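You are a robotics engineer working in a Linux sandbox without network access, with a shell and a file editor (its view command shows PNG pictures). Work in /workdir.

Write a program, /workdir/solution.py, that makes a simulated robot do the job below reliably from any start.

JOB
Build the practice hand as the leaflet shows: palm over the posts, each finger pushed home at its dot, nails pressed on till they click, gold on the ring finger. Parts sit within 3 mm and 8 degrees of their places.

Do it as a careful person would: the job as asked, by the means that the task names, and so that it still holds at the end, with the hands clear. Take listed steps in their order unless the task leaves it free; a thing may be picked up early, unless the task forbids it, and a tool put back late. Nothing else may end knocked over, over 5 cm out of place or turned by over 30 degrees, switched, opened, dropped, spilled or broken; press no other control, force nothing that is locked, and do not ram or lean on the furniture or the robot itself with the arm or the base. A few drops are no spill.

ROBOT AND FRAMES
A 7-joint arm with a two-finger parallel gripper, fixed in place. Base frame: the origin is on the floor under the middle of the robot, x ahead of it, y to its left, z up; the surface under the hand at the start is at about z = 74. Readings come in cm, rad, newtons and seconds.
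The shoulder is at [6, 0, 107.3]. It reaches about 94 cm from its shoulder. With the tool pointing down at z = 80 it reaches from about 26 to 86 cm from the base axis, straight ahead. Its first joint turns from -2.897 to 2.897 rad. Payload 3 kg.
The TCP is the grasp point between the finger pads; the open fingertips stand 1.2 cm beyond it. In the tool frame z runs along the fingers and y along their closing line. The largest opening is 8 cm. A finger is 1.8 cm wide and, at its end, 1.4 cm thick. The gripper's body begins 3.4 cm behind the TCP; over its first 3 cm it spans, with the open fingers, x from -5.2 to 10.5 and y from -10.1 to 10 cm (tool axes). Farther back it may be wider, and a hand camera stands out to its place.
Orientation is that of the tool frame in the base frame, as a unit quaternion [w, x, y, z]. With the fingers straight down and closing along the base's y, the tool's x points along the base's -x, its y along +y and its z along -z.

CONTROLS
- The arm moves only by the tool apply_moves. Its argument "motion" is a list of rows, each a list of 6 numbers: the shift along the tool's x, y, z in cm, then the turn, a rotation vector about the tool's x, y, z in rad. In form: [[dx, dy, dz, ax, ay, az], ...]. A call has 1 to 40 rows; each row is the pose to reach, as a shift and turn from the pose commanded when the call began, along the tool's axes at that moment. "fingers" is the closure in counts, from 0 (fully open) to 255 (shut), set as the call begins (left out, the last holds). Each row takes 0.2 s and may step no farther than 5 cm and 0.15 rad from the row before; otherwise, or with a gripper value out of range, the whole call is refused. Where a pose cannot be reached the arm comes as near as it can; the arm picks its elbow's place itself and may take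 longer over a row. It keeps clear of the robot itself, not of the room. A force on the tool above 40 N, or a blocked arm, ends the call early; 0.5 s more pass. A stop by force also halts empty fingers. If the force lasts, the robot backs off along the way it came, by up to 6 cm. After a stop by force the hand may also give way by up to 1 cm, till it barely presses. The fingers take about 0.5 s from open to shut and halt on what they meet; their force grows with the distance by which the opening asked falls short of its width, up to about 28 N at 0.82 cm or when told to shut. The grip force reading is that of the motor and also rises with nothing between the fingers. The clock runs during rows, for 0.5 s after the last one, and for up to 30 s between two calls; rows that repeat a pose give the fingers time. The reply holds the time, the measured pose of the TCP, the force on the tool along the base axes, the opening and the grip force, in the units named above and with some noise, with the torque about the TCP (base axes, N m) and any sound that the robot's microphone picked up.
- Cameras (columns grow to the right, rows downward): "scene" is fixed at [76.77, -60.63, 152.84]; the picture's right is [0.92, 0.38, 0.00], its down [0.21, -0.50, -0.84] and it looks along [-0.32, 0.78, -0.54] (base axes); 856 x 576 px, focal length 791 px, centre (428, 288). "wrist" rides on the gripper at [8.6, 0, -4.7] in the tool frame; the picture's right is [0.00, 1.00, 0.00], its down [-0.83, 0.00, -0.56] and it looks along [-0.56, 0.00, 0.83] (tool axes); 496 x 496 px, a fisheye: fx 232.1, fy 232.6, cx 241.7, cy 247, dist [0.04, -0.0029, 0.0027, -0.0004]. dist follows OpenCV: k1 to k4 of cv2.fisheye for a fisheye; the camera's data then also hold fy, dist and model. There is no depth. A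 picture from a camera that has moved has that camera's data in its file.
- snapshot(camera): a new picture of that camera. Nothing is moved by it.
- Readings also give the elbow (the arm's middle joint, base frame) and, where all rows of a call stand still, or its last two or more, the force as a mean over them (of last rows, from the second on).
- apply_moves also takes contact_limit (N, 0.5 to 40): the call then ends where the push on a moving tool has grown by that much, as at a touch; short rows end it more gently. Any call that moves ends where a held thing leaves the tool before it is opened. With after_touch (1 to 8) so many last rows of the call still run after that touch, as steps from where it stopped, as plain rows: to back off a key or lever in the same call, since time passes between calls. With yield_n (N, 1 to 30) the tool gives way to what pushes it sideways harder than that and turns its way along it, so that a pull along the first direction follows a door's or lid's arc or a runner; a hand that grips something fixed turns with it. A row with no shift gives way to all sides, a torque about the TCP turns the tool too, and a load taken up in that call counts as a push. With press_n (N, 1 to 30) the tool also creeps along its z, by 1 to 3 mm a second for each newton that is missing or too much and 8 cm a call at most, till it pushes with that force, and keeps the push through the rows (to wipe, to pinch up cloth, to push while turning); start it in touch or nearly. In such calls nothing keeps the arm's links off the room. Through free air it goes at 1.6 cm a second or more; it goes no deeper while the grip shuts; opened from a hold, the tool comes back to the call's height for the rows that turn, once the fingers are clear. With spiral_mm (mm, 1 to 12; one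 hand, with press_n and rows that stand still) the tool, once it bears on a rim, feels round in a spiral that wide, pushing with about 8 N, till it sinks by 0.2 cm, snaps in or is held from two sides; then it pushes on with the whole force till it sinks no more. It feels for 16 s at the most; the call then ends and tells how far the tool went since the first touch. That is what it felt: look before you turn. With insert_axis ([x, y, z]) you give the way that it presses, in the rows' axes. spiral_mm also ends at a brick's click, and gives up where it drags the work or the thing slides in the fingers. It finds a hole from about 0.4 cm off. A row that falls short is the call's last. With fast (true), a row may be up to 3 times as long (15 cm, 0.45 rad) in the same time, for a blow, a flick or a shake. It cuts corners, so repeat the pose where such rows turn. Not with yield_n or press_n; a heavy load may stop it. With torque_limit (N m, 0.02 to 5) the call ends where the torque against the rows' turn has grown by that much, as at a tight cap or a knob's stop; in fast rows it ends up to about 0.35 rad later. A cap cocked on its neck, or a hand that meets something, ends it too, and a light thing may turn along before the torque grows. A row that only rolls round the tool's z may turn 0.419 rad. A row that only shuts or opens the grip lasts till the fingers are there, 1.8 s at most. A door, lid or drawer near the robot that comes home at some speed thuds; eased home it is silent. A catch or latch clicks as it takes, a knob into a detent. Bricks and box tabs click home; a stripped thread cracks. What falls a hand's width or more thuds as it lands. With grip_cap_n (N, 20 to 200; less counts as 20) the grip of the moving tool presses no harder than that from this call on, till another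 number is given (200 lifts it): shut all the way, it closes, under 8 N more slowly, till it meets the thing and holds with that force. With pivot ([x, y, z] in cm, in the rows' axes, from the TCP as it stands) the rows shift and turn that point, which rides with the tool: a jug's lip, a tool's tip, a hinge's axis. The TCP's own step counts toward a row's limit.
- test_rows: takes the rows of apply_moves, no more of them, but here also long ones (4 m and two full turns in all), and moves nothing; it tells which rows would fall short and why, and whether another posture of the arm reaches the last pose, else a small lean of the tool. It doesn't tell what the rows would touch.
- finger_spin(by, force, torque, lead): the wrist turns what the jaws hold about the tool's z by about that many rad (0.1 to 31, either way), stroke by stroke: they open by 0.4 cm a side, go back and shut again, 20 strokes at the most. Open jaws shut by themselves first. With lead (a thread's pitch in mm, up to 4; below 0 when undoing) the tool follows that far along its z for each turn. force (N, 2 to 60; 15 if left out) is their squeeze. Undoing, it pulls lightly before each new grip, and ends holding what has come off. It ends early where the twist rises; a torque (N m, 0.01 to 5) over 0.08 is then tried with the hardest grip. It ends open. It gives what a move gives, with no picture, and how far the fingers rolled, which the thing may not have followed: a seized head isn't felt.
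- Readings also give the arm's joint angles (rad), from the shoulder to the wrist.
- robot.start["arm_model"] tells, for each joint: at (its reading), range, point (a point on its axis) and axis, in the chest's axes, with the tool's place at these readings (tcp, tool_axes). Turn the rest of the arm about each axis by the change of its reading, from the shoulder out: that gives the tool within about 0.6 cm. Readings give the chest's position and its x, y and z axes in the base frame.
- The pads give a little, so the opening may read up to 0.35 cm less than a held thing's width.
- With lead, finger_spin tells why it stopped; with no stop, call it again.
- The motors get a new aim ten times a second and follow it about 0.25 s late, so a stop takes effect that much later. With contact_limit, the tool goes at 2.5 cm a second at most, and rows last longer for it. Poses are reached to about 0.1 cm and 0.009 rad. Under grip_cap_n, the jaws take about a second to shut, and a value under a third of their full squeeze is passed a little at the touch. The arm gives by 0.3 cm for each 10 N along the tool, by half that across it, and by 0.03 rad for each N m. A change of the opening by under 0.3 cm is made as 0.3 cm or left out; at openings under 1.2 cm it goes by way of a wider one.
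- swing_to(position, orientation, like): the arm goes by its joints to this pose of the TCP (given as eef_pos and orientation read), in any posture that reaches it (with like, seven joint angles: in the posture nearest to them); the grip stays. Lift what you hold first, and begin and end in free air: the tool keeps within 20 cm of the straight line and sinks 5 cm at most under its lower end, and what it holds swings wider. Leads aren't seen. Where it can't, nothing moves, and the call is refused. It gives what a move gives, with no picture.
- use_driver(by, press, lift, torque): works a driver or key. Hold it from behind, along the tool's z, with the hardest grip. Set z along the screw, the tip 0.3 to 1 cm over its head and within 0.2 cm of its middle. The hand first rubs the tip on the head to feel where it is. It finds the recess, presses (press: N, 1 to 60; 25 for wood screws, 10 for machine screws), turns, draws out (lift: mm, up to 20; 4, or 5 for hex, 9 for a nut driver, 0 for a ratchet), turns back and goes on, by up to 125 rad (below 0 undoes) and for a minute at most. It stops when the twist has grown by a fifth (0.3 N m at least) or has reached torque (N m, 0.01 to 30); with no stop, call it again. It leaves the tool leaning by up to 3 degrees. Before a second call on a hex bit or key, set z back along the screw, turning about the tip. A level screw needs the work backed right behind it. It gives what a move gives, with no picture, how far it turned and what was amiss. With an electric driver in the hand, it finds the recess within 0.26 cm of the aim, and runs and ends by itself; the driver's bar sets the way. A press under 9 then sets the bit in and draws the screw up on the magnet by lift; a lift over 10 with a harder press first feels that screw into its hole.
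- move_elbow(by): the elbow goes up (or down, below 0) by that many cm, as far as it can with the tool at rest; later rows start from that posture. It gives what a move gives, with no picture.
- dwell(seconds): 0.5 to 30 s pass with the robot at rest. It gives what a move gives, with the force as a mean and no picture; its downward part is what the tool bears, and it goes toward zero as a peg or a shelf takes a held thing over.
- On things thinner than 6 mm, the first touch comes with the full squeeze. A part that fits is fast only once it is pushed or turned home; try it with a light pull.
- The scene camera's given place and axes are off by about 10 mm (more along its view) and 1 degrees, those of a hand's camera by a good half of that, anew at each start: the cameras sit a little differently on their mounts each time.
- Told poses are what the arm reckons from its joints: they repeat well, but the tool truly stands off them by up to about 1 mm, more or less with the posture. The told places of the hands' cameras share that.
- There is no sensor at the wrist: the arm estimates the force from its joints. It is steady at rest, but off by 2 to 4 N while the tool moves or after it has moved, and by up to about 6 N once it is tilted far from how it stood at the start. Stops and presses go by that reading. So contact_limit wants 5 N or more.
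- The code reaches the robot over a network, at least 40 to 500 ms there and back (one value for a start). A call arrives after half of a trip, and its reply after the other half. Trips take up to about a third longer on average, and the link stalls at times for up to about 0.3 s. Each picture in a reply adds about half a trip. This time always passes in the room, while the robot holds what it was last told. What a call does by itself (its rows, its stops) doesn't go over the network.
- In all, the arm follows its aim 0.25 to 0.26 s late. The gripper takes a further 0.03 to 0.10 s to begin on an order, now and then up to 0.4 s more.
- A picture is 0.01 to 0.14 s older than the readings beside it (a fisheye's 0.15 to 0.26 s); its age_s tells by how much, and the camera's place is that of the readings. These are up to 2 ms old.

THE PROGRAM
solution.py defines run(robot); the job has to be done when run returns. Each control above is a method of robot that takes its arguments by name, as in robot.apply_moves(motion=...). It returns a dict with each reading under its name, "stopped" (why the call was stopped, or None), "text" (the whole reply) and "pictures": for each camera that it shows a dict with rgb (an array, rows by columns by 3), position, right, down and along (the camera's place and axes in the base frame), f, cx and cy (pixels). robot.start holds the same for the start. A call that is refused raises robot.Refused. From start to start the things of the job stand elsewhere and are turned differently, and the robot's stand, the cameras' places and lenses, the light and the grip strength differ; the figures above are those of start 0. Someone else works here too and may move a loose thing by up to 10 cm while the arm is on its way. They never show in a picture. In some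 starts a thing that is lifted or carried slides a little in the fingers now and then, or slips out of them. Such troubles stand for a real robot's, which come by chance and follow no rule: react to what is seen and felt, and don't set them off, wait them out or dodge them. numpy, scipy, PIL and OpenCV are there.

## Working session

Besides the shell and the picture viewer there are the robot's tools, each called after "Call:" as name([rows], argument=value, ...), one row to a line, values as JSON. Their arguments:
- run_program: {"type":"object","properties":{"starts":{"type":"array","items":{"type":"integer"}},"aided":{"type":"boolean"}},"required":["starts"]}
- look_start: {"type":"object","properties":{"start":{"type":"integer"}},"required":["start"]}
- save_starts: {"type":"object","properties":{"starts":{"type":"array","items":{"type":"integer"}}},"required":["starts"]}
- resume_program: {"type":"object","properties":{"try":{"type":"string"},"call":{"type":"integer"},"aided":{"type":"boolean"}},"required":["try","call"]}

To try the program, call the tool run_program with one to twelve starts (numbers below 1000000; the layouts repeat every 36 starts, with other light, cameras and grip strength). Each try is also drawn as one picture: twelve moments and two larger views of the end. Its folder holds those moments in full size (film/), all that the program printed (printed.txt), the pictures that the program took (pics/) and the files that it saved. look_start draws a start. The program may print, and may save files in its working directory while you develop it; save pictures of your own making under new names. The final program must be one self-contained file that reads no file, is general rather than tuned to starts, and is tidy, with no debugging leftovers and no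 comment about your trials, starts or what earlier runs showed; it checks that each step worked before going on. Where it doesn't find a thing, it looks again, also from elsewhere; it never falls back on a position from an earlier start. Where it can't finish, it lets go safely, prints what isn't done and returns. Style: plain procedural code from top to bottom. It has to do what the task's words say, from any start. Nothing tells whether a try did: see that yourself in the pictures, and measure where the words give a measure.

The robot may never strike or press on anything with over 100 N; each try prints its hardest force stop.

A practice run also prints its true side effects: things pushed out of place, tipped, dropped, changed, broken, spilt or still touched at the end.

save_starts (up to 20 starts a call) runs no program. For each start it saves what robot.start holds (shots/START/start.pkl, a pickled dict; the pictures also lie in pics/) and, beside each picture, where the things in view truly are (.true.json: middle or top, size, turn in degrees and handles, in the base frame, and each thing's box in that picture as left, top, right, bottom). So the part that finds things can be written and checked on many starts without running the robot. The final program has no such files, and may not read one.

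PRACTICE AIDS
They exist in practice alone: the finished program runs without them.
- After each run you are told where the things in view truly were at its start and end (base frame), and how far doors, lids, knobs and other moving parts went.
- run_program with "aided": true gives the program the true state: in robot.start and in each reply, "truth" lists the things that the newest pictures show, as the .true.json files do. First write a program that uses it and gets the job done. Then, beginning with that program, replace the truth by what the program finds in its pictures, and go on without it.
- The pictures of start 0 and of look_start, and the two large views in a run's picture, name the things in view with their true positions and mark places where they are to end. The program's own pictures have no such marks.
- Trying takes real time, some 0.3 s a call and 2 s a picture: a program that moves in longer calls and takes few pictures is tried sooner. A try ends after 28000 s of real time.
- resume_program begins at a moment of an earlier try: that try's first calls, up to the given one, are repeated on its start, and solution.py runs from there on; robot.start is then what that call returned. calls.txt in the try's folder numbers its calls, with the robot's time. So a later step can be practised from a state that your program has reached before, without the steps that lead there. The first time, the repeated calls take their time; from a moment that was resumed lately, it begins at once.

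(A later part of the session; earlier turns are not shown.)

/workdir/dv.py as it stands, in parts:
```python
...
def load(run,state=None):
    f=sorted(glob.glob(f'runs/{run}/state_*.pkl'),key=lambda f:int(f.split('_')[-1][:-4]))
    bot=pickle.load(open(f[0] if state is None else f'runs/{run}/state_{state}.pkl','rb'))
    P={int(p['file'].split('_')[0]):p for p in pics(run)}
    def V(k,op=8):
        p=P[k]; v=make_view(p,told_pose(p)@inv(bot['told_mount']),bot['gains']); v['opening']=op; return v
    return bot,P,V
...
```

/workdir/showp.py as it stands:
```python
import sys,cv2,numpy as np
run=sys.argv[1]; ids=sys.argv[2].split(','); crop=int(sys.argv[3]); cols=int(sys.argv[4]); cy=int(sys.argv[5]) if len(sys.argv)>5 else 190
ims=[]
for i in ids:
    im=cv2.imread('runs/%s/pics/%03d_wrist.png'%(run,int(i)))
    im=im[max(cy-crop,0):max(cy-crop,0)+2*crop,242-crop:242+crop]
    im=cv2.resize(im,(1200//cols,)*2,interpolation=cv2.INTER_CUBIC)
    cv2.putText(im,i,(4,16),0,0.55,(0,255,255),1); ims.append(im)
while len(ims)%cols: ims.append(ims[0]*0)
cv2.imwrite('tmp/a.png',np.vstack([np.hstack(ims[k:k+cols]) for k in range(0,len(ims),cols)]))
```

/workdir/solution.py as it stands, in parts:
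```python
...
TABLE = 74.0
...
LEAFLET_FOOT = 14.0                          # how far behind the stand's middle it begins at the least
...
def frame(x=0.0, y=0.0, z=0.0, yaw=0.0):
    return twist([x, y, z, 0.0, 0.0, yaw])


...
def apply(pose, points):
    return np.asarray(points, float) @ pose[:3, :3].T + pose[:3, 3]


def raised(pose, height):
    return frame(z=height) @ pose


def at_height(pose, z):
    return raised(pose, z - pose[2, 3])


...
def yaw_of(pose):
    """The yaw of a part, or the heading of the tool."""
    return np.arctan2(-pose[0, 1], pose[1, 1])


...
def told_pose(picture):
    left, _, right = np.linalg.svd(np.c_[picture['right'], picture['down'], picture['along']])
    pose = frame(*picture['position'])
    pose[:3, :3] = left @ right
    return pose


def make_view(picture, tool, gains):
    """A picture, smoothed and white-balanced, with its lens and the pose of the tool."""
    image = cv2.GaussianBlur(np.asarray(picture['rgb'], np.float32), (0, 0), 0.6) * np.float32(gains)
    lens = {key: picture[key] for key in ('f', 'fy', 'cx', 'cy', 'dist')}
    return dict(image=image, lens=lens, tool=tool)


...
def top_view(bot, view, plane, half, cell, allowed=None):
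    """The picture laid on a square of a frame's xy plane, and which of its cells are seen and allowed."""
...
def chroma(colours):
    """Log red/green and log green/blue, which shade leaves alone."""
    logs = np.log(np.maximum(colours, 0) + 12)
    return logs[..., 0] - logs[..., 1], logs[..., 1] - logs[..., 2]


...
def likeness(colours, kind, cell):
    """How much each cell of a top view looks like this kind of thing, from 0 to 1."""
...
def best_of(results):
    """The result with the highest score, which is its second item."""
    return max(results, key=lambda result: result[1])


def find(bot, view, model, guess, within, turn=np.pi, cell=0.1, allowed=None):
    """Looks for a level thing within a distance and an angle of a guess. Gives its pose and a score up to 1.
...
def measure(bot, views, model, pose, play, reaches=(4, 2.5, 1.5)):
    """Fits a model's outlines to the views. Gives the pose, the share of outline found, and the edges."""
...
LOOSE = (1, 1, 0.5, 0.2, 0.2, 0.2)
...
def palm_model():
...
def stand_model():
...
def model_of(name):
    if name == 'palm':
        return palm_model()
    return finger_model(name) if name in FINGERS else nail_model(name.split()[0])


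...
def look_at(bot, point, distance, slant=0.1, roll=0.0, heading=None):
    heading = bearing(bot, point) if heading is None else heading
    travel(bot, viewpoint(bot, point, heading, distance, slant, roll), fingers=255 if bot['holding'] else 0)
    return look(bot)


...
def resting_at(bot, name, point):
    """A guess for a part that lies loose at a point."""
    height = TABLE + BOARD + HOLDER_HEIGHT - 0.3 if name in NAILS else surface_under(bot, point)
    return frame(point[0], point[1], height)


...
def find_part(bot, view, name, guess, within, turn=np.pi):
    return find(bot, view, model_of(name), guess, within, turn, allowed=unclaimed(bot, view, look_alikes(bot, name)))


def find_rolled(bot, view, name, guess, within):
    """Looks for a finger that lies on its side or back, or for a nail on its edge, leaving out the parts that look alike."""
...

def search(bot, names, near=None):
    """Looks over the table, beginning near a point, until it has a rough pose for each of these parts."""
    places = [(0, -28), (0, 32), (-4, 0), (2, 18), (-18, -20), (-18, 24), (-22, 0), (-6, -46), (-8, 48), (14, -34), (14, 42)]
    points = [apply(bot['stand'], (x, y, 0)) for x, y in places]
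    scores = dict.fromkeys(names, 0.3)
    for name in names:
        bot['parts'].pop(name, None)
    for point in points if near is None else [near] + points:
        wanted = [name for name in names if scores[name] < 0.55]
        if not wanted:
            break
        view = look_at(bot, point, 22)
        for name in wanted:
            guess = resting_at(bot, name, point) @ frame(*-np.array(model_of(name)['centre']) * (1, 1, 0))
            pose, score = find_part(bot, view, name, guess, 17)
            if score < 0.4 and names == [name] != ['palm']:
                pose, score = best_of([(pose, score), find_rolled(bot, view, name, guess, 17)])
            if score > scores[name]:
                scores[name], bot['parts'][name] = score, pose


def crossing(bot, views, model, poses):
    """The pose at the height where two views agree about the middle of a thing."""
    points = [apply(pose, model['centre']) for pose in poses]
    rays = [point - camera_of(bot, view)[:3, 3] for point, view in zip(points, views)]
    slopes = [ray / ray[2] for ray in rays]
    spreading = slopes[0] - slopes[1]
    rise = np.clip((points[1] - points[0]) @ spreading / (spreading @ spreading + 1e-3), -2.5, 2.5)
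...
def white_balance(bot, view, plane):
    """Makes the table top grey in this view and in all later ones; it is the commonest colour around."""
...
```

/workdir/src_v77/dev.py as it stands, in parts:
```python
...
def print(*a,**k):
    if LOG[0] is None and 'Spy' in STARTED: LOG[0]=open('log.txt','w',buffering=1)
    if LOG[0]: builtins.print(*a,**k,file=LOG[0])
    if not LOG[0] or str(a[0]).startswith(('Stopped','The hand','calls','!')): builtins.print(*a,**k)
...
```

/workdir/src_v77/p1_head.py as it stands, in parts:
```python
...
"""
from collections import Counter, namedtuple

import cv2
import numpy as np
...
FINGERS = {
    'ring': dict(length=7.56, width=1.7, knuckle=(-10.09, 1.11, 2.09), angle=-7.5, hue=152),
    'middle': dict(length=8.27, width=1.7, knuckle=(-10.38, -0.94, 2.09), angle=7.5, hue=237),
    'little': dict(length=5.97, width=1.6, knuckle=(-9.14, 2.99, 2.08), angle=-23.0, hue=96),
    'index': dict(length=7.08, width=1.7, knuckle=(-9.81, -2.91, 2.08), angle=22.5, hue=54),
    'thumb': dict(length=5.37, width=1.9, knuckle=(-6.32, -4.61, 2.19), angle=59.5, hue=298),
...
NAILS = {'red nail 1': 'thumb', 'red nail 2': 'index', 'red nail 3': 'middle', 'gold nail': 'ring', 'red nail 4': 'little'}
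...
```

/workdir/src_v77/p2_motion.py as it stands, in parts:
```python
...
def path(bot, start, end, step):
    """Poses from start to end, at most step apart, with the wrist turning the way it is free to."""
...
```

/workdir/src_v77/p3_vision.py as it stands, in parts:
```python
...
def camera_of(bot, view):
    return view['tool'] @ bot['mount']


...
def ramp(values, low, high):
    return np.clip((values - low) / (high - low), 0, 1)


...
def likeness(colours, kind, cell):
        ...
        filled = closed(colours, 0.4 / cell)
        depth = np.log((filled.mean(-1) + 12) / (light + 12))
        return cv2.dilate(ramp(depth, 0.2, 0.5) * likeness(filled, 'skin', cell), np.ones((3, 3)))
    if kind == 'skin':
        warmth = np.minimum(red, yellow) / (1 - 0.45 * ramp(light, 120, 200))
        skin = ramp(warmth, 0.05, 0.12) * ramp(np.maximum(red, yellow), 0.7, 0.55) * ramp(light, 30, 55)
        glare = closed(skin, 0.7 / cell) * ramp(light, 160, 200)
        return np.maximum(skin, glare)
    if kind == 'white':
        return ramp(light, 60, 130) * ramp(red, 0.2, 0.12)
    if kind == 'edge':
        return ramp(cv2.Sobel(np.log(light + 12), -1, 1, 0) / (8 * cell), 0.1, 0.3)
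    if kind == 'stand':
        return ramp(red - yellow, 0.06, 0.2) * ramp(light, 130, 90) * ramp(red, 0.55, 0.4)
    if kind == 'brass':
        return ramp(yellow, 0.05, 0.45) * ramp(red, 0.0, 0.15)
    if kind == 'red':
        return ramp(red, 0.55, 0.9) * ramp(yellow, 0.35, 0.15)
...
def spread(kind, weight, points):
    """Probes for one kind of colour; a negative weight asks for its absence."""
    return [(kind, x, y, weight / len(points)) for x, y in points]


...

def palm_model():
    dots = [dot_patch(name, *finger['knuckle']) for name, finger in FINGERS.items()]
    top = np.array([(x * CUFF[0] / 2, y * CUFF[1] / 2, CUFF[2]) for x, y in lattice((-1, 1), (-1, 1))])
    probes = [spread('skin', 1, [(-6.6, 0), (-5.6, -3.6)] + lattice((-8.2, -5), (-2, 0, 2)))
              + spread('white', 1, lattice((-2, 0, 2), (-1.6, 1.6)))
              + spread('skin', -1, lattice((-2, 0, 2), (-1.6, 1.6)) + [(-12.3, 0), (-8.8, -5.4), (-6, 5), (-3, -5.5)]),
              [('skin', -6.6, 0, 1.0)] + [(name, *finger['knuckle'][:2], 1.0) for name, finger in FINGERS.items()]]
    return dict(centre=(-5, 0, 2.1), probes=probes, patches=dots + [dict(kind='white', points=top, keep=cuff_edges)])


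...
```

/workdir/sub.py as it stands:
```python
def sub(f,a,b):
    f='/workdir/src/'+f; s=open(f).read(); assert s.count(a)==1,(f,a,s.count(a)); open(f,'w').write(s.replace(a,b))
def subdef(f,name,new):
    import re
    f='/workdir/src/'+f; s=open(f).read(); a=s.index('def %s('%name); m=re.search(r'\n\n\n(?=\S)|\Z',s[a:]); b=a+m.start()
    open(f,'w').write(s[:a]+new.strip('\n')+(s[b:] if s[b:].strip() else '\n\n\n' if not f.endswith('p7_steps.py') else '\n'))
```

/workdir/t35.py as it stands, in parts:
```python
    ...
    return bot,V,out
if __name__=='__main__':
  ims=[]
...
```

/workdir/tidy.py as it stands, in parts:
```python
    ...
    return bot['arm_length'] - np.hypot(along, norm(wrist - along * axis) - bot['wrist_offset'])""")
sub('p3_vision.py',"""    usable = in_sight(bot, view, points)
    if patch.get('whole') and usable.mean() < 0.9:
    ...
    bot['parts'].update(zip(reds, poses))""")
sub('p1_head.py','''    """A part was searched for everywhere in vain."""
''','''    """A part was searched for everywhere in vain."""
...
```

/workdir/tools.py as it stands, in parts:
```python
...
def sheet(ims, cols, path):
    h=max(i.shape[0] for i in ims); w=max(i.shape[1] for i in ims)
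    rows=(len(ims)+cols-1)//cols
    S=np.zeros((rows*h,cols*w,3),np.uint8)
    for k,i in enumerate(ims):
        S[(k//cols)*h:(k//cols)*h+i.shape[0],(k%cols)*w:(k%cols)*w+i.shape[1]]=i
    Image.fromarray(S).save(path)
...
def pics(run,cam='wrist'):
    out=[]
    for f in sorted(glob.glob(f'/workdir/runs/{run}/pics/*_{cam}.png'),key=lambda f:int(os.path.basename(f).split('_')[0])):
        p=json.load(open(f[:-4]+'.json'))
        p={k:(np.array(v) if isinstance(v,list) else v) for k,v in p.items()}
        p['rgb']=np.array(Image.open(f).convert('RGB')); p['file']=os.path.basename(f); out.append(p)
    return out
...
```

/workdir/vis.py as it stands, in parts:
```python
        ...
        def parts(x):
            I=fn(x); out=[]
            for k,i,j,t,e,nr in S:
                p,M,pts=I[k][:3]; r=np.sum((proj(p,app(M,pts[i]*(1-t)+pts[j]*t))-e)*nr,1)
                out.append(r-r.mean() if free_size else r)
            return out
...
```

```bash
cd /workdir && rm -rf src_rake && mv src src_rake && cp -r src_v77 src && cat tools.py | head -40 && cat > t40.py <<'E'
from tools import *
from solution import *
import sys
run=sys.argv[1]
P={int(p['file'].split('_')[0]):p for p in pics(run)}
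b0=pickle.load(open('runs/076_start148/state_%s.pkl'%sorted(int(f.split('_')[-1][:-4]) for f in glob.glob('runs/076_start148/state_*.pkl'))[0],'rb'))
bot=dict(told_mount=b0['told_mount'],mount=b0['told_mount'],gains=np.ones(3),shoulder=b0['shoulder'],parts={})
def V(k):
    p=P[k]; v=make_view(p,told_pose(p)@inv(bot['told_mount']),bot['gains']); v['opening']=8; return v
for k in (2,4):
    v=V(k); d=yaw_of(v['tool']); white_balance(bot,v,frame(*bot['shoulder'][:2],0,d)@frame(58,0,75.3)); print(bot['gains'])
palm=frame(73.0,28.5,74.6,np.radians(45))@frame(4.75,1.2)
model=palm_model()
for k in (7,74,76,79,81,84,86,89,91,94):
    v=V(k)
    pose,score=best_of(find(bot,v,model,raised(palm,h),3.5,0.15) for h in range(-3,4))
    pose,share,_=measure(bot,[v],model,pose,LOOSE,(6,4,2.5,1.5))
    c,seen=top_view(bot,v,pose@frame(-6.5,0,2.1),1,.5); w,_=top_view(bot,v,pose@frame(0,1.5,2.7),.5,.5)
    print(k,round(score,2),round(share,2),'skin',c.mean((0,1)).round(),(c.mean((0,1))/bot['gains']).round(),np.round(chroma(c.mean((0,1))),2),'cuff',w.mean((0,1)).round(),(w.mean((0,1))/bot['gains']).round(),np.round(chroma(w.mean((0,1))),2))
E
python3 t40.py 087_start189; python3 showp.py 087_start189 74,76,79,81,84,86,89,91 200 4 200
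```

```text
import pickle, json, numpy as np, cv2
from PIL import Image
def sheet(ims, cols, path):
    h=max(i.shape[0] for i in ims); w=max(i.shape[1] for i in ims)
    rows=(len(ims)+cols-1)//cols
    S=np.zeros((rows*h,cols*w,3),np.uint8)
    for k,i in enumerate(ims):
        S[(k//cols)*h:(k//cols)*h+i.shape[0],(k%cols)*w:(k%cols)*w+i.shape[1]]=i
    Image.fromarray(S).save(path)
def start(n): return pickle.load(open(f'/workdir/shots/{n}/start.pkl','rb'))
def truth(n,cam='scene'): return json.load(open(f'/workdir/shots/{n}/pics/000_{cam}.true.json'))['things']
import glob, os
from scipy.spatial.transform import Rotation as Ro
np.set_printoptions(precision=3,suppress=True,linewidth=200)
def pics(run,cam='wrist'):
    out=[]
    for f in sorted(glob.glob(f'/workdir/runs/{run}/pics/*_{cam}.png'),key=lambda f:int(os.path.basename(f).split('_')[0])):
        p=json.load(open(f[:-4]+'.json'))
        p={k:(np.array(v) if isinstance(v,list) else v) for k,v in p.items()}
        p['rgb']=np.array(Image.open(f).convert('RGB')); p['file']=os.path.basename(f); out.append(p)
    return out
def label(im,t):
    im=np.ascontiguousarray(im); cv2.putText(im,str(t),(3,14),0,.5,(0,255,255),1,cv2.LINE_AA); return im
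def up(im,k): return cv2.resize(im,None,fx=k,fy=k,interpolation=cv2.INTER_CUBIC if k>1 else cv2.INTER_AREA)
[0.995 1.023 0.983]
[1.001 1.022 0.979]
7 0.11 0.0 skin [244. 228. 199.] [244. 223. 203.] [0.07 0.13] cuff [250. 255. 244.] [250. 250. 250.] [-0.02  0.04]
74 0.12 0.34 skin [243. 211. 172.] [243. 206. 176.] [0.14 0.19] cuff [253. 259. 248.] [253. 253. 253.] [-0.02  0.04]
76 0.0 0.0 skin [0. 0. 0.] [0. 0. 0.] [0. 0.] cuff [0. 0. 0.] [0. 0. 0.] [0. 0.]
79 0.76 0.94 skin [254. 223. 185.] [254. 218. 190.] [0.13 0.17] cuff [254. 259. 247.] [254. 254. 252.] [-0.02  0.05]
81 0.0 0.0 skin [0. 0. 0.] [0. 0. 0.] [0. 0.] cuff [0. 0. 0.] [0. 0. 0.] [0. 0.]
84 0.64 1.0 skin [254. 245. 204.] [254. 240. 209.] [0.04 0.17] cuff [255. 260. 249.] [255. 255. 255.] [-0.02  0.04]
86 0.0 0.0 skin [0. 0. 0.] [0. 0. 0.] [0. 0.] cuff [0. 0. 0.] [0. 0. 0.] [0. 0.]
89 0.0 0.0 skin [192. 162. 137.] [191. 158. 140.] [0.16 0.15] cuff [81. 82. 82.] [81. 80. 84.] [-0.01 -0.01]
91 0.0 0.0 skin [1. 1. 1.] [1. 1. 1.] [-0.01  0.01] cuff [0. 0. 0.] [0. 0. 0.] [0. 0.]
94 0.0 0.0 skin [0. 0. 0.] [0. 0. 0.] [0. 0.] cuff [0. 0. 0.] [0. 0. 0.] [0. 0.]
```

View /workdir/tmp/a.png

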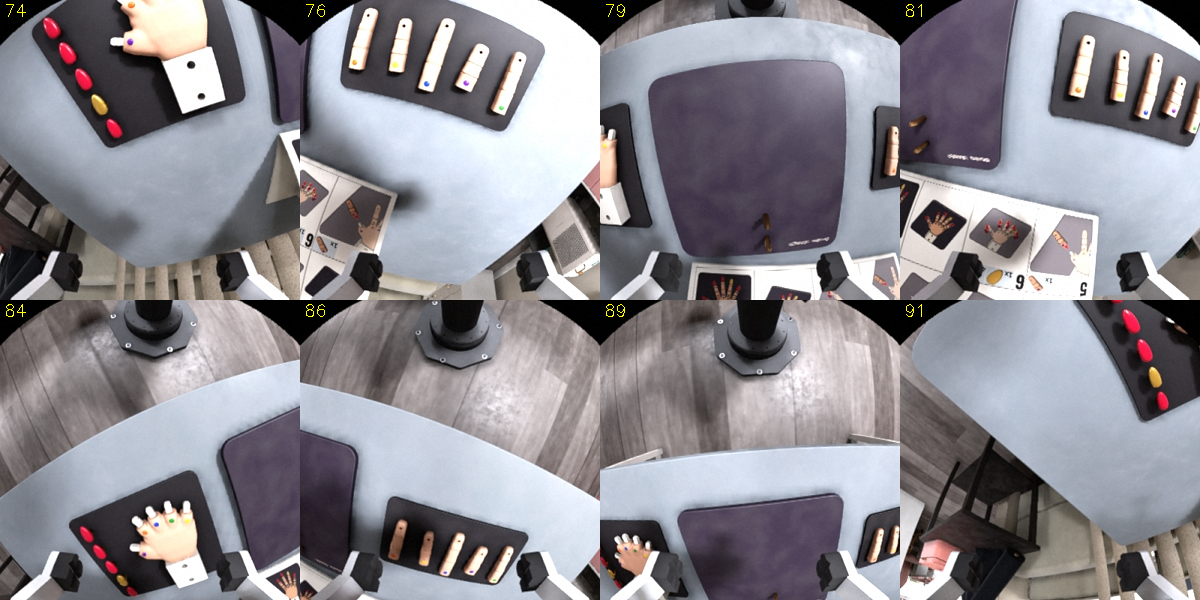

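```bash
cd /workdir && cat > t41.py <<'E'
from tools import *
from solution import *
import sys
b0=pickle.load(open('runs/076_start148/state_%s.pkl'%sorted(int(f.split('_')[-1][:-4]) for f in glob.glob('runs/076_start148/state_*.pkl'))[0],'rb'))
def setup(run):
    P={int(p['file'].split('_')[0]):p for p in pics(run)}
    bot=dict(told_mount=b0['told_mount'],mount=b0['told_mount'],gains=np.ones(3),shoulder=b0['shoulder'],parts={})
    def V(k):
        p=P[k]; v=make_view(p,told_pose(p)@inv(bot['told_mount']),bot['gains']); v['opening']=8; return v
    return bot,P,V
if __name__=='__main__':
    bot,P,V=setup(sys.argv[1]); ims=[]
    for k in (2,4):
        v=V(k); d=yaw_of(v['tool']); g=frame(*bot['shoulder'][:2],0,d)@frame(58,0,75.3); white_balance(bot,v,g)
        pose,score=find(bot,v,stand_model(),g,45,np.pi/4,0.5); print(bot['gains'],pose[:3,3],np.degrees(yaw_of(pose)),score)
        c,seen=top_view(bot,v,g,40,.2); ims+=[np.uint8(np.clip(c,0,255))*seen[...,None],np.uint8(255*likeness(c,'stand',.2)*seen)[...,None].repeat(3,2)]
    sheet(ims[2:],2,'tmp/a.png')
    bot['stand']=pose; bot['leaflet']=at_height(pose,TABLE)@frame(LEAFLET_FOOT)
    for k,(x,y) in zip((7,10,12,15,18,21,23),[(0, -28), (0, 32), (-4, 0), (2, 18), (-18, -20), (-18, 24), (-22, 0)]):
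        point=apply(bot['stand'],(x,y,0)); guess = resting_at(bot, 'palm', point) @ frame(*-np.array(model_of('palm')['centre']) * (1, 1, 0))
        p,s=find_part(bot,V(k),'palm',guess,17); print(k,point,p[:3,3],s)
E
python3 t41.py 087_start189
```

```text
[0.995 1.023 0.983] [57.132 46.968 75.3  ] 47.1824480361647 0.9146012663841248
[1.001 1.022 0.979] [57.052 46.943 75.3  ] 47.59073249936508 0.9034580588340759
7 [77.725 28.059 75.3  ] [76.59  34.449 74.6  ] 0.1382373422384262
10 [33.424 68.524 75.3  ] [28.834 62.203 74.6  ] 0.290164977312088
12 [54.354 43.989 75.3  ] [33.893 55.391 75.3  ] 0.19581636786460876
15 [45.11  60.559 75.3  ] [29.635 59.513 74.6  ] 0.22356846928596497
18 [59.679 20.164 75.3  ] [63.042 32.837 74.6  ] 0.18699738383293152
21 [27.192 49.839 75.3  ] [37.23  71.059 74.6  ] 0.17028546333312988
23 [42.214 30.699 75.3  ] [47.214 30.699 74.6  ] 0.0
```

View /workdir/tmp/a.png

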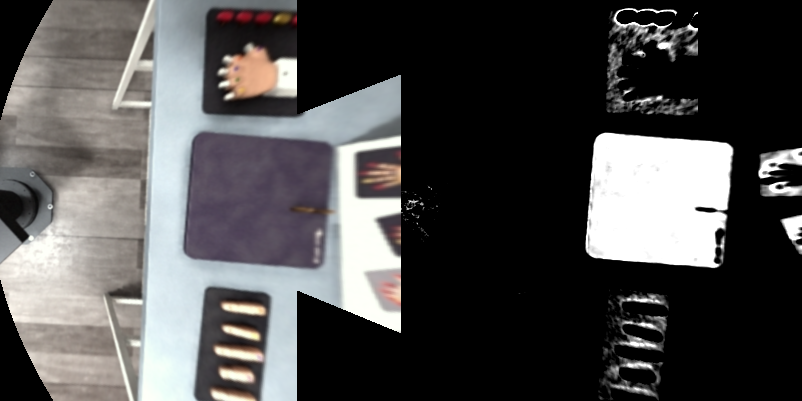

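```bash
cd /workdir && cat > t42.py <<'E'
from t41 import *
from multiprocessing import Pool
def one(run):
    bot,P,V=setup(run); ks=sorted(P)
    for k in ks[1:3]:
        v=V(k); d=yaw_of(v['tool']); g=frame(*bot['shoulder'][:2],0,d)@frame(58,0,75.3); white_balance(bot,v,g)
        pose,score=find(bot,v,stand_model(),g,45,np.pi/4,0.5)
    bot['stand']=pose; bot['leaflet']=at_height(pose,TABLE)@frame(LEAFLET_FOOT); out=[]
    for i,(k,(x,y)) in enumerate(zip(ks[3:],[(0, -28), (0, 32), (-4, 0), (2, 18), (-18, -20), (-18, 24), (-22, 0), (-6, -46), (-8, 48), (14, -34), (14, 42)])):
        point=apply(bot['stand'],(x,y,0)); guess = resting_at(bot, 'palm', point) @ frame(*-np.array(model_of('palm')['centre']) * (1, 1, 0))
        p,s=find_part(bot,V(k),'palm',guess,17); out.append((p,round(s,2)))
        if s>.55: break
    palm=best_of(out)[0]; cal=[]; model=palm_model(); sk=[]
    for k in ks[4+i:12+i]:
        v=V(k); p,s=best_of(find(bot,v,model,raised(palm,h),3.5,0.15) for h in range(-3,4)); cal.append(round(s,2))
        sk.append(int((top_view(bot,v,p@frame(-6.5,0,2.1),1,.5)[0].mean((0,1))/bot['gains'])[1]))
    return '%s g%s st%.2f %s cal %.2f-%.2f skinG %d-%d'%(run[-3:],bot['gains'].round(2),score,[s for _,s in out],min(cal),max(cal),min(sk),max(sk))
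runs=[os.path.basename(d) for d in sorted(glob.glob('runs/077*')+glob.glob('runs/086*')+glob.glob('runs/087*'))]
with Pool(4) as p:
    for l in p.map(one,runs): print(l)
bot,P,V=setup('087_start189'); bot['gains']=np.array([1.001,1.022,.979]); palm=frame(73.0,28.5,74.6,np.radians(45))@frame(4.75,1.2)
for k in (12,18): print(k,[round(find(bot,V(k),palm_model(),raised(palm,h),3.5,0.15)[1],2) for h in range(-3,4)])
E
python3 t42.py
```

```text
156 g[0.91 1.   1.11] st0.82 [0.95] cal 0.97-0.99 skinG 143-171
157 g[0.9  1.   1.11] st0.81 [0.84] cal 0.85-0.98 skinG 131-149
158 g[0.97 0.99 1.04] st0.91 [0.91] cal 0.89-0.97 skinG 151-167
159 g[0.89 0.99 1.16] st0.93 [0.86] cal 0.95-0.98 skinG 161-176
160 g[0.96 0.99 1.06] st0.79 [0.96] cal 0.94-0.97 skinG 171-202
161 g[0.98 1.01 1.02] st0.83 [0.84] cal 0.93-0.97 skinG 165-191
162 g[0.92 1.   1.1 ] st0.82 [0.96] cal 0.87-0.98 skinG 157-176
163 g[0.94 0.99 1.09] st0.80 [0.92] cal 0.95-0.97 skinG 156-179
164 g[0.95 1.01 1.05] st0.90 [0.68] cal 0.95-0.99 skinG 168-191
165 g[0.99 0.98 1.03] st0.79 [0.89] cal 0.80-0.97 skinG 135-164
166 g[1.03 1.01 0.96] st0.92 [0.95] cal 0.93-0.97 skinG 152-177
167 g[0.98 0.98 1.04] st0.89 [0.94] cal 0.91-0.96 skinG 111-134
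168 g[1. 1. 1.] st0.93 [0.89] cal 0.90-0.97 skinG 182-207
169 g[0.97 1.   1.03] st0.91 [0.93] cal 0.94-0.98 skinG 184-216
170 g[0.92 0.99 1.11] st0.90 [0.95] cal 0.94-0.97 skinG 162-180
171 g[1.   1.01 0.99] st0.90 [0.95] cal 0.97-0.98 skinG 150-166
172 g[0.98 0.99 1.03] st0.88 [0.96] cal 0.88-0.98 skinG 124-147
173 g[0.97 0.98 1.05] st0.89 [0.98] cal 0.98-0.99 skinG 167-189
174 g[0.95 0.98 1.08] st0.73 [0.88] cal 0.97-0.99 skinG 152-174
175 g[0.92 1.01 1.08] st0.70 [0.94] cal 0.86-0.96 skinG 151-176
176 g[1.01 0.99 1.  ] st0.88 [0.97] cal 0.97-0.98 skinG 158-178
177 g[0.97 0.98 1.06] st0.86 [0.95] cal 0.94-0.98 skinG 158-188
178 g[0.96 1.01 1.03] st0.89 [0.97] cal 0.96-0.98 skinG 154-167
179 g[0.95 0.99 1.07] st0.83 [0.98] cal 0.96-0.99 skinG 161-172
180 g[0.9  1.   1.12] st0.91 [0.96] cal 0.94-0.99 skinG 149-162
181 g[0.94 1.02 1.05] st0.86 [0.9] cal 0.97-0.99 skinG 151-169
182 g[0.99 1.   1.01] st0.84 [0.95] cal 0.80-0.97 skinG 82-165
183 g[0.95 1.01 1.04] st0.93 [0.96] cal 0.96-0.98 skinG 160-170
184 g[1.03 1.01 0.97] st0.75 [0.66] cal 0.92-0.95 skinG 200-221
185 g[0.95 1.01 1.05] st0.86 [0.96] cal 0.89-0.98 skinG 161-181
186 g[0.99 1.   1.01] st0.89 [0.96] cal 0.93-0.97 skinG 187-225
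187 g[0.93 0.99 1.1 ] st0.91 [0.95] cal 0.94-0.98 skinG 154-174
188 g[0.99 1.   1.01] st0.77 [0.95] cal 0.93-0.96 skinG 175-195
189 g[1.   1.02 0.98] st0.90 [0.14, 0.29, 0.2, 0.22, 0.19, 0.17, 0.0, 0.13, 0.18, 0.0, 0.11] cal 0.00-0.28 skinG 0-176
190 g[0.95 0.99 1.06] st0.87 [0.96] cal 0.97-0.98 skinG 150-173
191 g[0.97 1.01 1.02] st0.85 [0.91] cal 0.87-0.97 skinG 139-160
12 [0.13, 0.12, 0.2, 0.23, 0.39, 0.46, 0.39]
18 [0.12, 0.11, 0.13, 0.13, 0.13, 0.13, 0.13]
```

```bash
cd /workdir && cat > t43.py <<'E'
from t41 import *
bot,P,V=setup('087_start189'); bot['gains']=np.array([1.001,1.022,.979]); palm=frame(73.0,28.5,74.6,np.radians(45))@frame(4.75,1.2)
a=[];b=[]
for k in (7,12,18,50,84,79):
    v=V(k); c,seen=top_view(bot,v,palm@frame(-4,0,2.1),10,.1)
    print(k,camera_of(bot,v)[:3,3],camera_of(bot,v)[:3,2],[round(find(bot,v,palm_model(),raised(palm,h),3.5,0.15)[1],2) for h in range(-3,4)],c[90:110,60:80].mean((0,1)))
    a.append(np.uint8(np.clip(c,0,255)*(.5+.5*seen[...,None]))); b.append(np.uint8(255*likeness(c,'skin',.1)*seen)[...,None].repeat(3,2))
sheet(a+b,6,'tmp/a.png')
E
python3 t43.py
```

```text
7 [73.86 26.5  97.18] [ 0.655  0.259 -0.71 ] [0.11, 0.0, 0.11, 0.11, 0.1, 0.0, 0.0] [254.599 259.956 238.444]
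12 [52.73 42.55 97.2 ] [ 0.252  0.228 -0.94 ] [0.13, 0.12, 0.2, 0.23, 0.39, 0.46, 0.39] [254.738 250.964 210.596]
18 [57.62 19.45 97.19] [ 0.322  0.118 -0.939] [0.12, 0.11, 0.13, 0.13, 0.13, 0.13, 0.13] [254.7   254.653 214.645]
50 [57.89 19.44 97.08] [ 0.319  0.122 -0.94 ] [0.27, 0.31, 0.44, 0.68, 0.82, 0.76, 0.51] [254.638 245.986 207.203]
84 [57.58 19.5  97.14] [ 0.322  0.119 -0.939] [0.18, 0.21, 0.29, 0.51, 0.65, 0.59, 0.4] [254.8   251.04  211.444]
79 [52.68 42.57 97.08] [ 0.256  0.233 -0.938] [0.23, 0.4, 0.5, 0.62, 0.72, 0.76, 0.65] [254.623 229.431 192.249]
```

View /workdir/tmp/a.png

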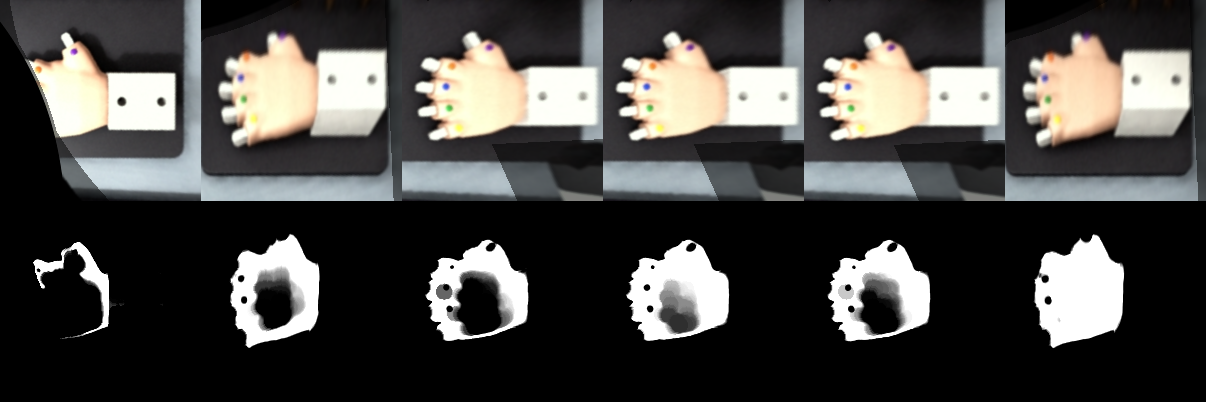

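```bash
cd /workdir && cat sub.py && sed -n 75,200p src/dev.py | cut -c1-220 | head -90; grep -h TRUE runs/076_*/log.txt | cut -c1-110 | awk 'NR%6==1 || NR%6==3' | head -24
```

```text
def sub(f,a,b):
    f='/workdir/src/'+f; s=open(f).read(); assert s.count(a)==1,(f,a,s.count(a)); open(f,'w').write(s.replace(a,b))
def subdef(f,name,new):
    import re
    f='/workdir/src/'+f; s=open(f).read(); a=s.index('def %s('%name); m=re.search(r'\n\n\n(?=\S)|\Z',s[a:]); b=a+m.start()
    open(f,'w').write(s[:a]+new.strip('\n')+(s[b:] if s[b:].strip() else '\n\n\n' if not f.endswith('p7_steps.py') else '\n'))
            insist(bot,s[1],*s[2],tries=tries)
    except Trouble as t: print('Stopped',t)
    summary(robot,bot)
TRUE palm (-0.07 -0.00 0.00 | 0.0)
TRUE middle (-0.06 0.09 0.00 | 0.5) nail (-0.05 0.11 0.10 | -1.5)
TRUE palm (0.03 -0.09 0.00 | -1.0)
TRUE middle (-0.00 0.18 0.00 | -0.5) nail (0.08 0.19 0.10 | -2.5)
TRUE palm (0.05 0.04 0.00 | -0.0)
TRUE middle (-0.03 0.06 0.00 | 0.5) nail (-0.02 0.02 0.10 | -0.5)
TRUE palm (0.04 0.02 0.00 | 0.0)
TRUE middle (-0.06 -0.01 0.00 | -0.5) nail (-0.01 -0.00 0.10 | 1.5)
TRUE palm (0.02 0.10 0.00 | 1.0)
TRUE middle (0.08 -0.03 0.00 | 0.5) nail (0.05 -0.10 0.10 | -0.5)
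TRUE palm (0.07 -0.09 0.00 | -1.0)
TRUE middle (0.04 0.22 0.00 | -0.5) nail (0.11 0.22 0.10 | -0.5)
TRUE palm (-0.02 -0.06 0.00 | -0.0)
TRUE middle (-0.06 -0.03 0.00 | -0.5) nail (0.00 -0.06 0.10 | -0.5)
TRUE palm (0.05 0.04 0.00 | -0.0)
TRUE middle (-0.00 0.02 0.00 | 0.5) nail (0.03 0.01 0.10 | 0.5)
TRUE palm (-0.03 -0.05 0.00 | 0.0)
TRUE middle (0.08 -0.03 0.00 | 0.5) nail (-0.01 -0.03 0.10 | -1.5)
TRUE palm (-0.03 -0.03 0.00 | -0.0)
TRUE middle (-0.09 -0.04 0.00 | 0.5) nail (-0.05 -0.07 0.10 | -1.5)
TRUE palm (-0.03 0.01 0.00 | 0.0)
TRUE middle (-0.05 -0.00 0.00 | 0.5) nail (0.00 -0.06 0.10 | 0.5)
TRUE palm (0.06 -0.26 0.00 | -1.0)
TRUE middle (0.01 0.03 0.00 | -0.5) nail (-0.02 0.02 0.10 | -1.5)
```

```bash
cd /workdir && cat > edit2.py <<'E'
from sub import *
sub('p3_vision.py',"""    if kind == 'white':
        return ramp(light, 60, 130)""","""    if kind == 'palm':
        skin = likeness(colours, 'skin', cell)
        return np.maximum(skin, cv2.dilate(skin, np.ones((round(7 / cell),) * 2)) * ramp(light, 215, 235))
    if kind == 'white':
        return ramp(light, 60, 130)""")
import glob
f=[os.path.basename(p) for p in glob.glob('src/p*.py') if 'def palm_model' in open(p).read()][0] if (os:=__import__('os')) else 0
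sub(f,"probes = [spread('skin', 1, [(-6.6, 0), (-5.6, -3.6)]","probes = [spread('palm', 1, [(-6.6, 0), (-5.6, -3.6)]")
sub(f,"[('skin', -6.6, 0, 1.0)] + [(name,","[('palm', -6.6, 0, 1.0)] + [(name,")
f=[os.path.basename(p) for p in glob.glob('src/p*.py') if 'def search(' in open(p).read()][0]
subdef(f,'search','''
def search(bot, names, near=None):
    """Looks over the table, beginning near a point, until it has a rough pose for each of these parts.

    Faint likenesses, as of a part that the picture's edge cuts off, get a second look at the end.
    """
    places = [(0, -28), (0, 32), (-4, 0), (2, 18), (-18, -20), (-18, 24), (-22, 0), (-6, -46), (-8, 48), (14, -34), (14, 42)]
    points = ([] if near is None else [near]) + [apply(bot['stand'], (x, y, 0)) for x, y in places]
    scores, faint = dict.fromkeys(names, 0.3), []
    for name in names:
        bot['parts'].pop(name, None)
    for point in chain(points, faint):
        wanted = [name for name in names if scores[name] < 0.55]
        if not wanted:
            break
        view = look_at(bot, point, 22)
        for name in wanted:
            guess = resting_at(bot, name, point) @ frame(*-np.array(model_of(name)['centre']) * (1, 1, 0))
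            pose, score = find_part(bot, view, name, guess, 17)
            if score < 0.4 and names == [name] != ['palm']:
                pose, score = best_of([(pose, score), find_rolled(bot, view, name, guess, 17)])
            if score > scores[name]:
                scores[name], bot['parts'][name] = score, pose
            middle = apply(pose, model_of(name)['centre'])
            if 0 < score < 0.55 and len(faint) < 6 and all(norm(middle - other) > 5 for other in faint):
                faint.append(middle)
''')
sub('p1_head.py',"from collections import Counter, namedtuple\n","from collections import Counter, namedtuple\nfrom itertools import chain\n")
E
PYTHONPATH=. python3 edit2.py && ./build.sh final && python3 t42.py | awk '{printf "%s ", $0; if (NR%2==0) print ""}' | sed 's/g\[[^]]*\] st[0-9.]*//g; s/skinG [0-9-]*//g' && cat > t44.py <<'E'
from t41 import *
bot,P,V=setup('087_start189'); bot['gains']=np.array([1.001,1.022,.979])
bot['stand']=frame(57.05,46.9,75.3,np.radians(47.6)); bot['leaflet']=at_height(bot['stand'],TABLE)@frame(LEAFLET_FOOT)
for k,names,xy in [(10,FINGERS,(0,32)),(42,FINGERS,(0,32)),(76,FINGERS,(0,32)),(15,FINGERS,(2,25)),(7,NAILS,(0,-28)),(39,NAILS,(0,-28))]:
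    out=[]; bot['parts']={}
    for name in names:
        point=apply(bot['stand'],(*xy,0)); guess = resting_at(bot, name, point) @ frame(*-np.array(model_of(name)['centre']) * (1, 1, 0))
        p,s=find_part(bot,V(k),name,guess,17); bot['parts'][name]=p; out.append('%s %.2f %s'%(name[:4],s,apply(p,model_of(name)['centre'])[:2].round()))
    print(k,*out)
E
python3 t44.py; cat src/exp39.py | head -40; grep -l "def run" src/exp*.py | head -50 | tr '\n' ' '; diff runs/076_start148/solution.py <(cat src_v76/p[0-9]*.py src_v76/dev.py) | head -40
```

```text
156  [0.95] cal 0.97-0.99  157  [0.84] cal 0.85-0.98  
158  [0.91] cal 0.89-0.97  159  [0.86] cal 0.95-0.98  
160  [0.96] cal 0.94-0.97  161  [0.84] cal 0.93-0.97  
162  [0.96] cal 0.87-0.98  163  [0.92] cal 0.95-0.97  
164  [0.68] cal 0.95-0.99  165  [0.89] cal 0.80-0.97  
166  [0.95] cal 0.93-0.97  167  [0.94] cal 0.91-0.96  
168  [0.89] cal 0.90-0.97  169  [0.93] cal 0.94-0.98  
170  [0.95] cal 0.94-0.97  171  [0.95] cal 0.97-0.98  
172  [0.96] cal 0.88-0.98  173  [0.98] cal 0.98-0.99  
174  [0.88] cal 0.97-0.99  175  [0.94] cal 0.86-0.96  
176  [0.97] cal 0.97-0.98  177  [0.95] cal 0.94-0.98  
178  [0.97] cal 0.96-0.98  179  [0.98] cal 0.96-0.99  
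180  [0.96] cal 0.94-0.99  181  [0.9] cal 0.97-0.99  
182  [0.95] cal 0.80-0.97  183  [0.96] cal 0.96-0.98  
184  [0.66] cal 0.92-0.95  185  [0.96] cal 0.89-0.98  
186  [0.96] cal 0.93-0.97  187  [0.95] cal 0.94-0.98  
188  [0.95] cal 0.93-0.96  189  [0.49, 0.29, 0.22, 0.26, 0.77] cal 0.00-0.47  
190  [0.96] cal 0.97-0.98  191  [0.91] cal 0.87-0.97  
12 [0.2, 0.38, 0.46, 0.56, 0.67, 0.72, 0.6] 18 [0.35, 0.38, 0.52, 0.78, 0.94, 0.86, 0.56] 
10 ring 0.12 [28. 71.] midd 0.36 [34. 65.] litt 0.85 [37. 62.] inde 0.64 [41. 59.] thum 0.15 [31. 68.]
42 ring 0.11 [28. 71.] midd 0.18 [34. 65.] litt 0.85 [37. 62.] inde 0.47 [41. 59.] thum 0.14 [31. 68.]
76 ring 0.00 [33. 68.] midd 0.00 [33. 68.] litt 0.68 [37. 62.] inde 0.00 [33. 68.] thum 0.00 [33. 68.]
15 ring 0.39 [27. 71.] midd 0.29 [34. 65.] litt 0.21 [37. 63.] inde 0.13 [41. 59.] thum 0.27 [31. 68.]
7 red  0.63 [85. 26.] red  0.63 [80. 21.] red  0.62 [75. 15.] gold 0.73 [83. 23.] red  0.62 [78. 18.]
39 red  0.63 [80. 21.] red  0.62 [77. 18.] red  0.61 [85. 26.] gold 0.72 [83. 23.] red  0.55 [75. 16.]
def groove_of(bot,point):
    order=list(NAILS.values())
    gs=[]
    for a,b in zip(order,order[1:]):
        A,B=(bot['parts']['palm']@seat_of(f) for f in (a,b))
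        gs.append(frame(*(A[:3,3]+B[:3,3])/2,yaw_of(A)+wrap(yaw_of(B)-yaw_of(A))/2))
    return min(gs,key=lambda g:abs(apply(inv(g),point)[1]))
def truenail(bot,g):
    ks=[k for k in TR if k.startswith('nail')]; k=min(ks,key=lambda k:TR[k]['centre'][2])
    return apply(inv(g),TR[k]['centre']).round(2),TR[k]['foot_top_z'],TR[k]['yaw']
def run(robot):
    robot,bot=resumed(robot,'/workdir/runs/079_start167/state_0.pkl'); name='red nail 4'
    for k in range(3):
        c=apply(bot['parts'][name],model_of(name)['centre']); g=groove_of(bot,c); x=apply(inv(g),c)[0]
        print('! at',apply(inv(g),c).round(2))
        if x<-5.5: break
        over=g@tips_at((x+0.1,0,1.35),0)@frame(0,4.7)
        travel(bot,raised(frame(*-2.0*g[:3,0])@over,2.0),fingers=0)
        print('! down',nudge(bot,frame(*-2.0*g[:3,0])@over,6,.2))
        print('! in',nudge(bot,over,6,.15)); look(bot)
        feel(bot,raised(bot['aim'],-1.2),5)
        look(bot)
        for j in range(3):
            r=move(bot,frame(*-1.0*g[:3,0])@bot['aim'],step=.15)
            print('! drag',(bot['tool'][:3,3]-over[:3,3]).round(2),r['force'],r['stopped'])
            if j==0: look(bot)
        go(bot,raised(bot['aim'],3),step=.5)
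        TR.clear(); locate(bot,name); print('! true',truenail(bot,g))
    summary(robot,bot)
MODE='wedge'
src/exp10.py src/exp11.py src/exp12.py src/exp13.py src/exp14.py src/exp15.py src/exp16.py src/exp17.py src/exp18.py src/exp19.py src/exp2.py src/exp20.py src/exp21.py src/exp22.py src/exp23.py src/exp24.py src/exp25.py src/exp26.py src/exp27.py src/exp28.py src/exp29.py src/exp3.py src/exp30.py src/exp31.py src/exp32.py src/exp33.py src/exp34.py src/exp35.py src/exp36.py src/exp37.py src/exp38.py src/exp39.py src/exp4.py src/exp5.py src/exp6.py src/exp7.py src/exp8.py src/exp9.py 
```

```bash
cd /workdir && cat > t45.py <<'E'
from t41 import *
bot,P,V=setup('087_start189'); bot['gains']=np.array([1.001,1.022,.979]); b=frame(33.4,65.4,76,np.radians(48))
a=[]
for k in (10,76):
    v=V(k); c,seen=top_view(bot,v,b,11,.1); c=c[:,55:165]
    a.append(up(np.uint8(np.clip(c,0,255)),2))
    for m in (likeness(c,'skin',.1),likeness(c,'hole',.1),np.max([likeness(c,f,.1) for f in FINGERS],0)):
        a.append(up(np.uint8(255*m)[...,None].repeat(3,2),2))
sheet(a,8,'tmp/a.png')
E
python3 t45.py; cat src/exp9.py | head -60 | cut -c1-200; diff runs/076_start148/solution.py <(cat src_v76/p[0-9]*.py src_v76/dev.py) | wc -l; tail -32 src/p7_steps.py
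```

```text
def run(robot):
    robot=Spy(robot); bot=connect(robot); bot['stand']=st=tpose('stand')
    nails={k:tpose(k) for k in TR if k.startswith('nail')}
    for k,N in nails.items():
        if abs(wrap(yaw_of(N)-yaw_of(st)))>1.6: nails[k]=frame(*TR[k]['centre'][:2],N[2,3],yaw_of(N)+np.pi)@frame(.6)
    def report(note,at):
        TR.clear()
        look_at(bot,at,11,.2,-.3); look_at(bot,at,11,.5,.3)
        for k,t in TR.items():
            if k.startswith('nail') and (t['tilt'] or t['centre'][2]<75.7): print('!',note,t['centre'],t['yaw'],'tilt',t['tilt'],t['size'],t['foot_top_z'])
    for i,(k,N) in enumerate(sorted(nails.items(),key=lambda kv:norm(kv[1][:2,3]))):
        name='red nail 1'; bot['parts'][name]=N
        try:
            turn,grip,_=plan(bot,name,[st@frame(-8,0,1.2)])
            travel(bot,raised(N@grip,2),fingers=counts(2.8)); nudge(bot,N@grip,8,.4); w=set_jaws(bot,0); bot['holding']=name
            go(bot,raised(bot['aim'],.8),step=.3)
            held=inv(grip)
            carry(bot,name,held,st@frame(-8,0,4))
            carry(bot,name,held,raised(N,2.5))
            print('! carried',i,w,bot['reply']['width'])
            go(bot,frame(*(-1.0*i*N[:3,0]))@bot['aim'],fingers=counts(3)); bot['holding']=None
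            report('dropped %d'%i,N[:3,3])
        except Trouble as t:
            print('! trouble',i,t,bot['reply']['eef_pos'],pp(N)); get_clear(bot); report('slipped %d'%i,N[:3,3])
0
    poses = sorted((bot['parts'][name] for name in reds), key=lambda pose: norm(pose[:2, 3] - bot['shoulder'][:2]))
    bot['parts'].update(zip(reds, poses))
    bot['holders'] = [apply(bot['parts'][name], (-0.6, 0, 0)) + 0.6 * bot['stand'][:3, 0] for name in NAILS]
    bot['bench'] = find_bench(bot)
    search(bot, list(FINGERS), apply(bot['stand'], (0, 32, 0)))


def run(robot):
    robot = Spy(robot)  #D
    bot = connect(robot)
    steps = [('the palm', mount_palm, ())]
    steps += [('laying out the ' + label(name), lay_out, (name,)) for name in NAILS.values()]
    steps += [('pushing home the ' + label(name), mount_finger, (name,)) for name in FINGERS]
    steps += [('squaring the palm', square_palm, (0.1,))]
    steps += [('the nail of the ' + label(finger), mount_nail, (name,)) for name, finger in NAILS.items()]
    steps += [('the last check', check_hand, ())]
    try:
        insist(bot, find_stand, tries=2)
        insist(bot, calibrate, tries=3)
        find_leaflet(bot)
        insist(bot, take_stock, tries=2)
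        while steps:
            print('=====', steps[0][0], robot.n, bot['reply']['time'])  #D
            keep(bot, robot.n)  #D
            insist(bot, steps[0][1], *steps[0][2], tries=32)
            steps.pop(0)
    except Trouble as trouble:
        print('Stopped because %s. Not done: %s.' % (trouble, ', '.join(step[0] for step in steps)))
    else:
        print('The hand is built.')
    move(bot, at_height(bot['aim'], TABLE + 20), fingers=0)
    summary(robot, bot)  #D
```

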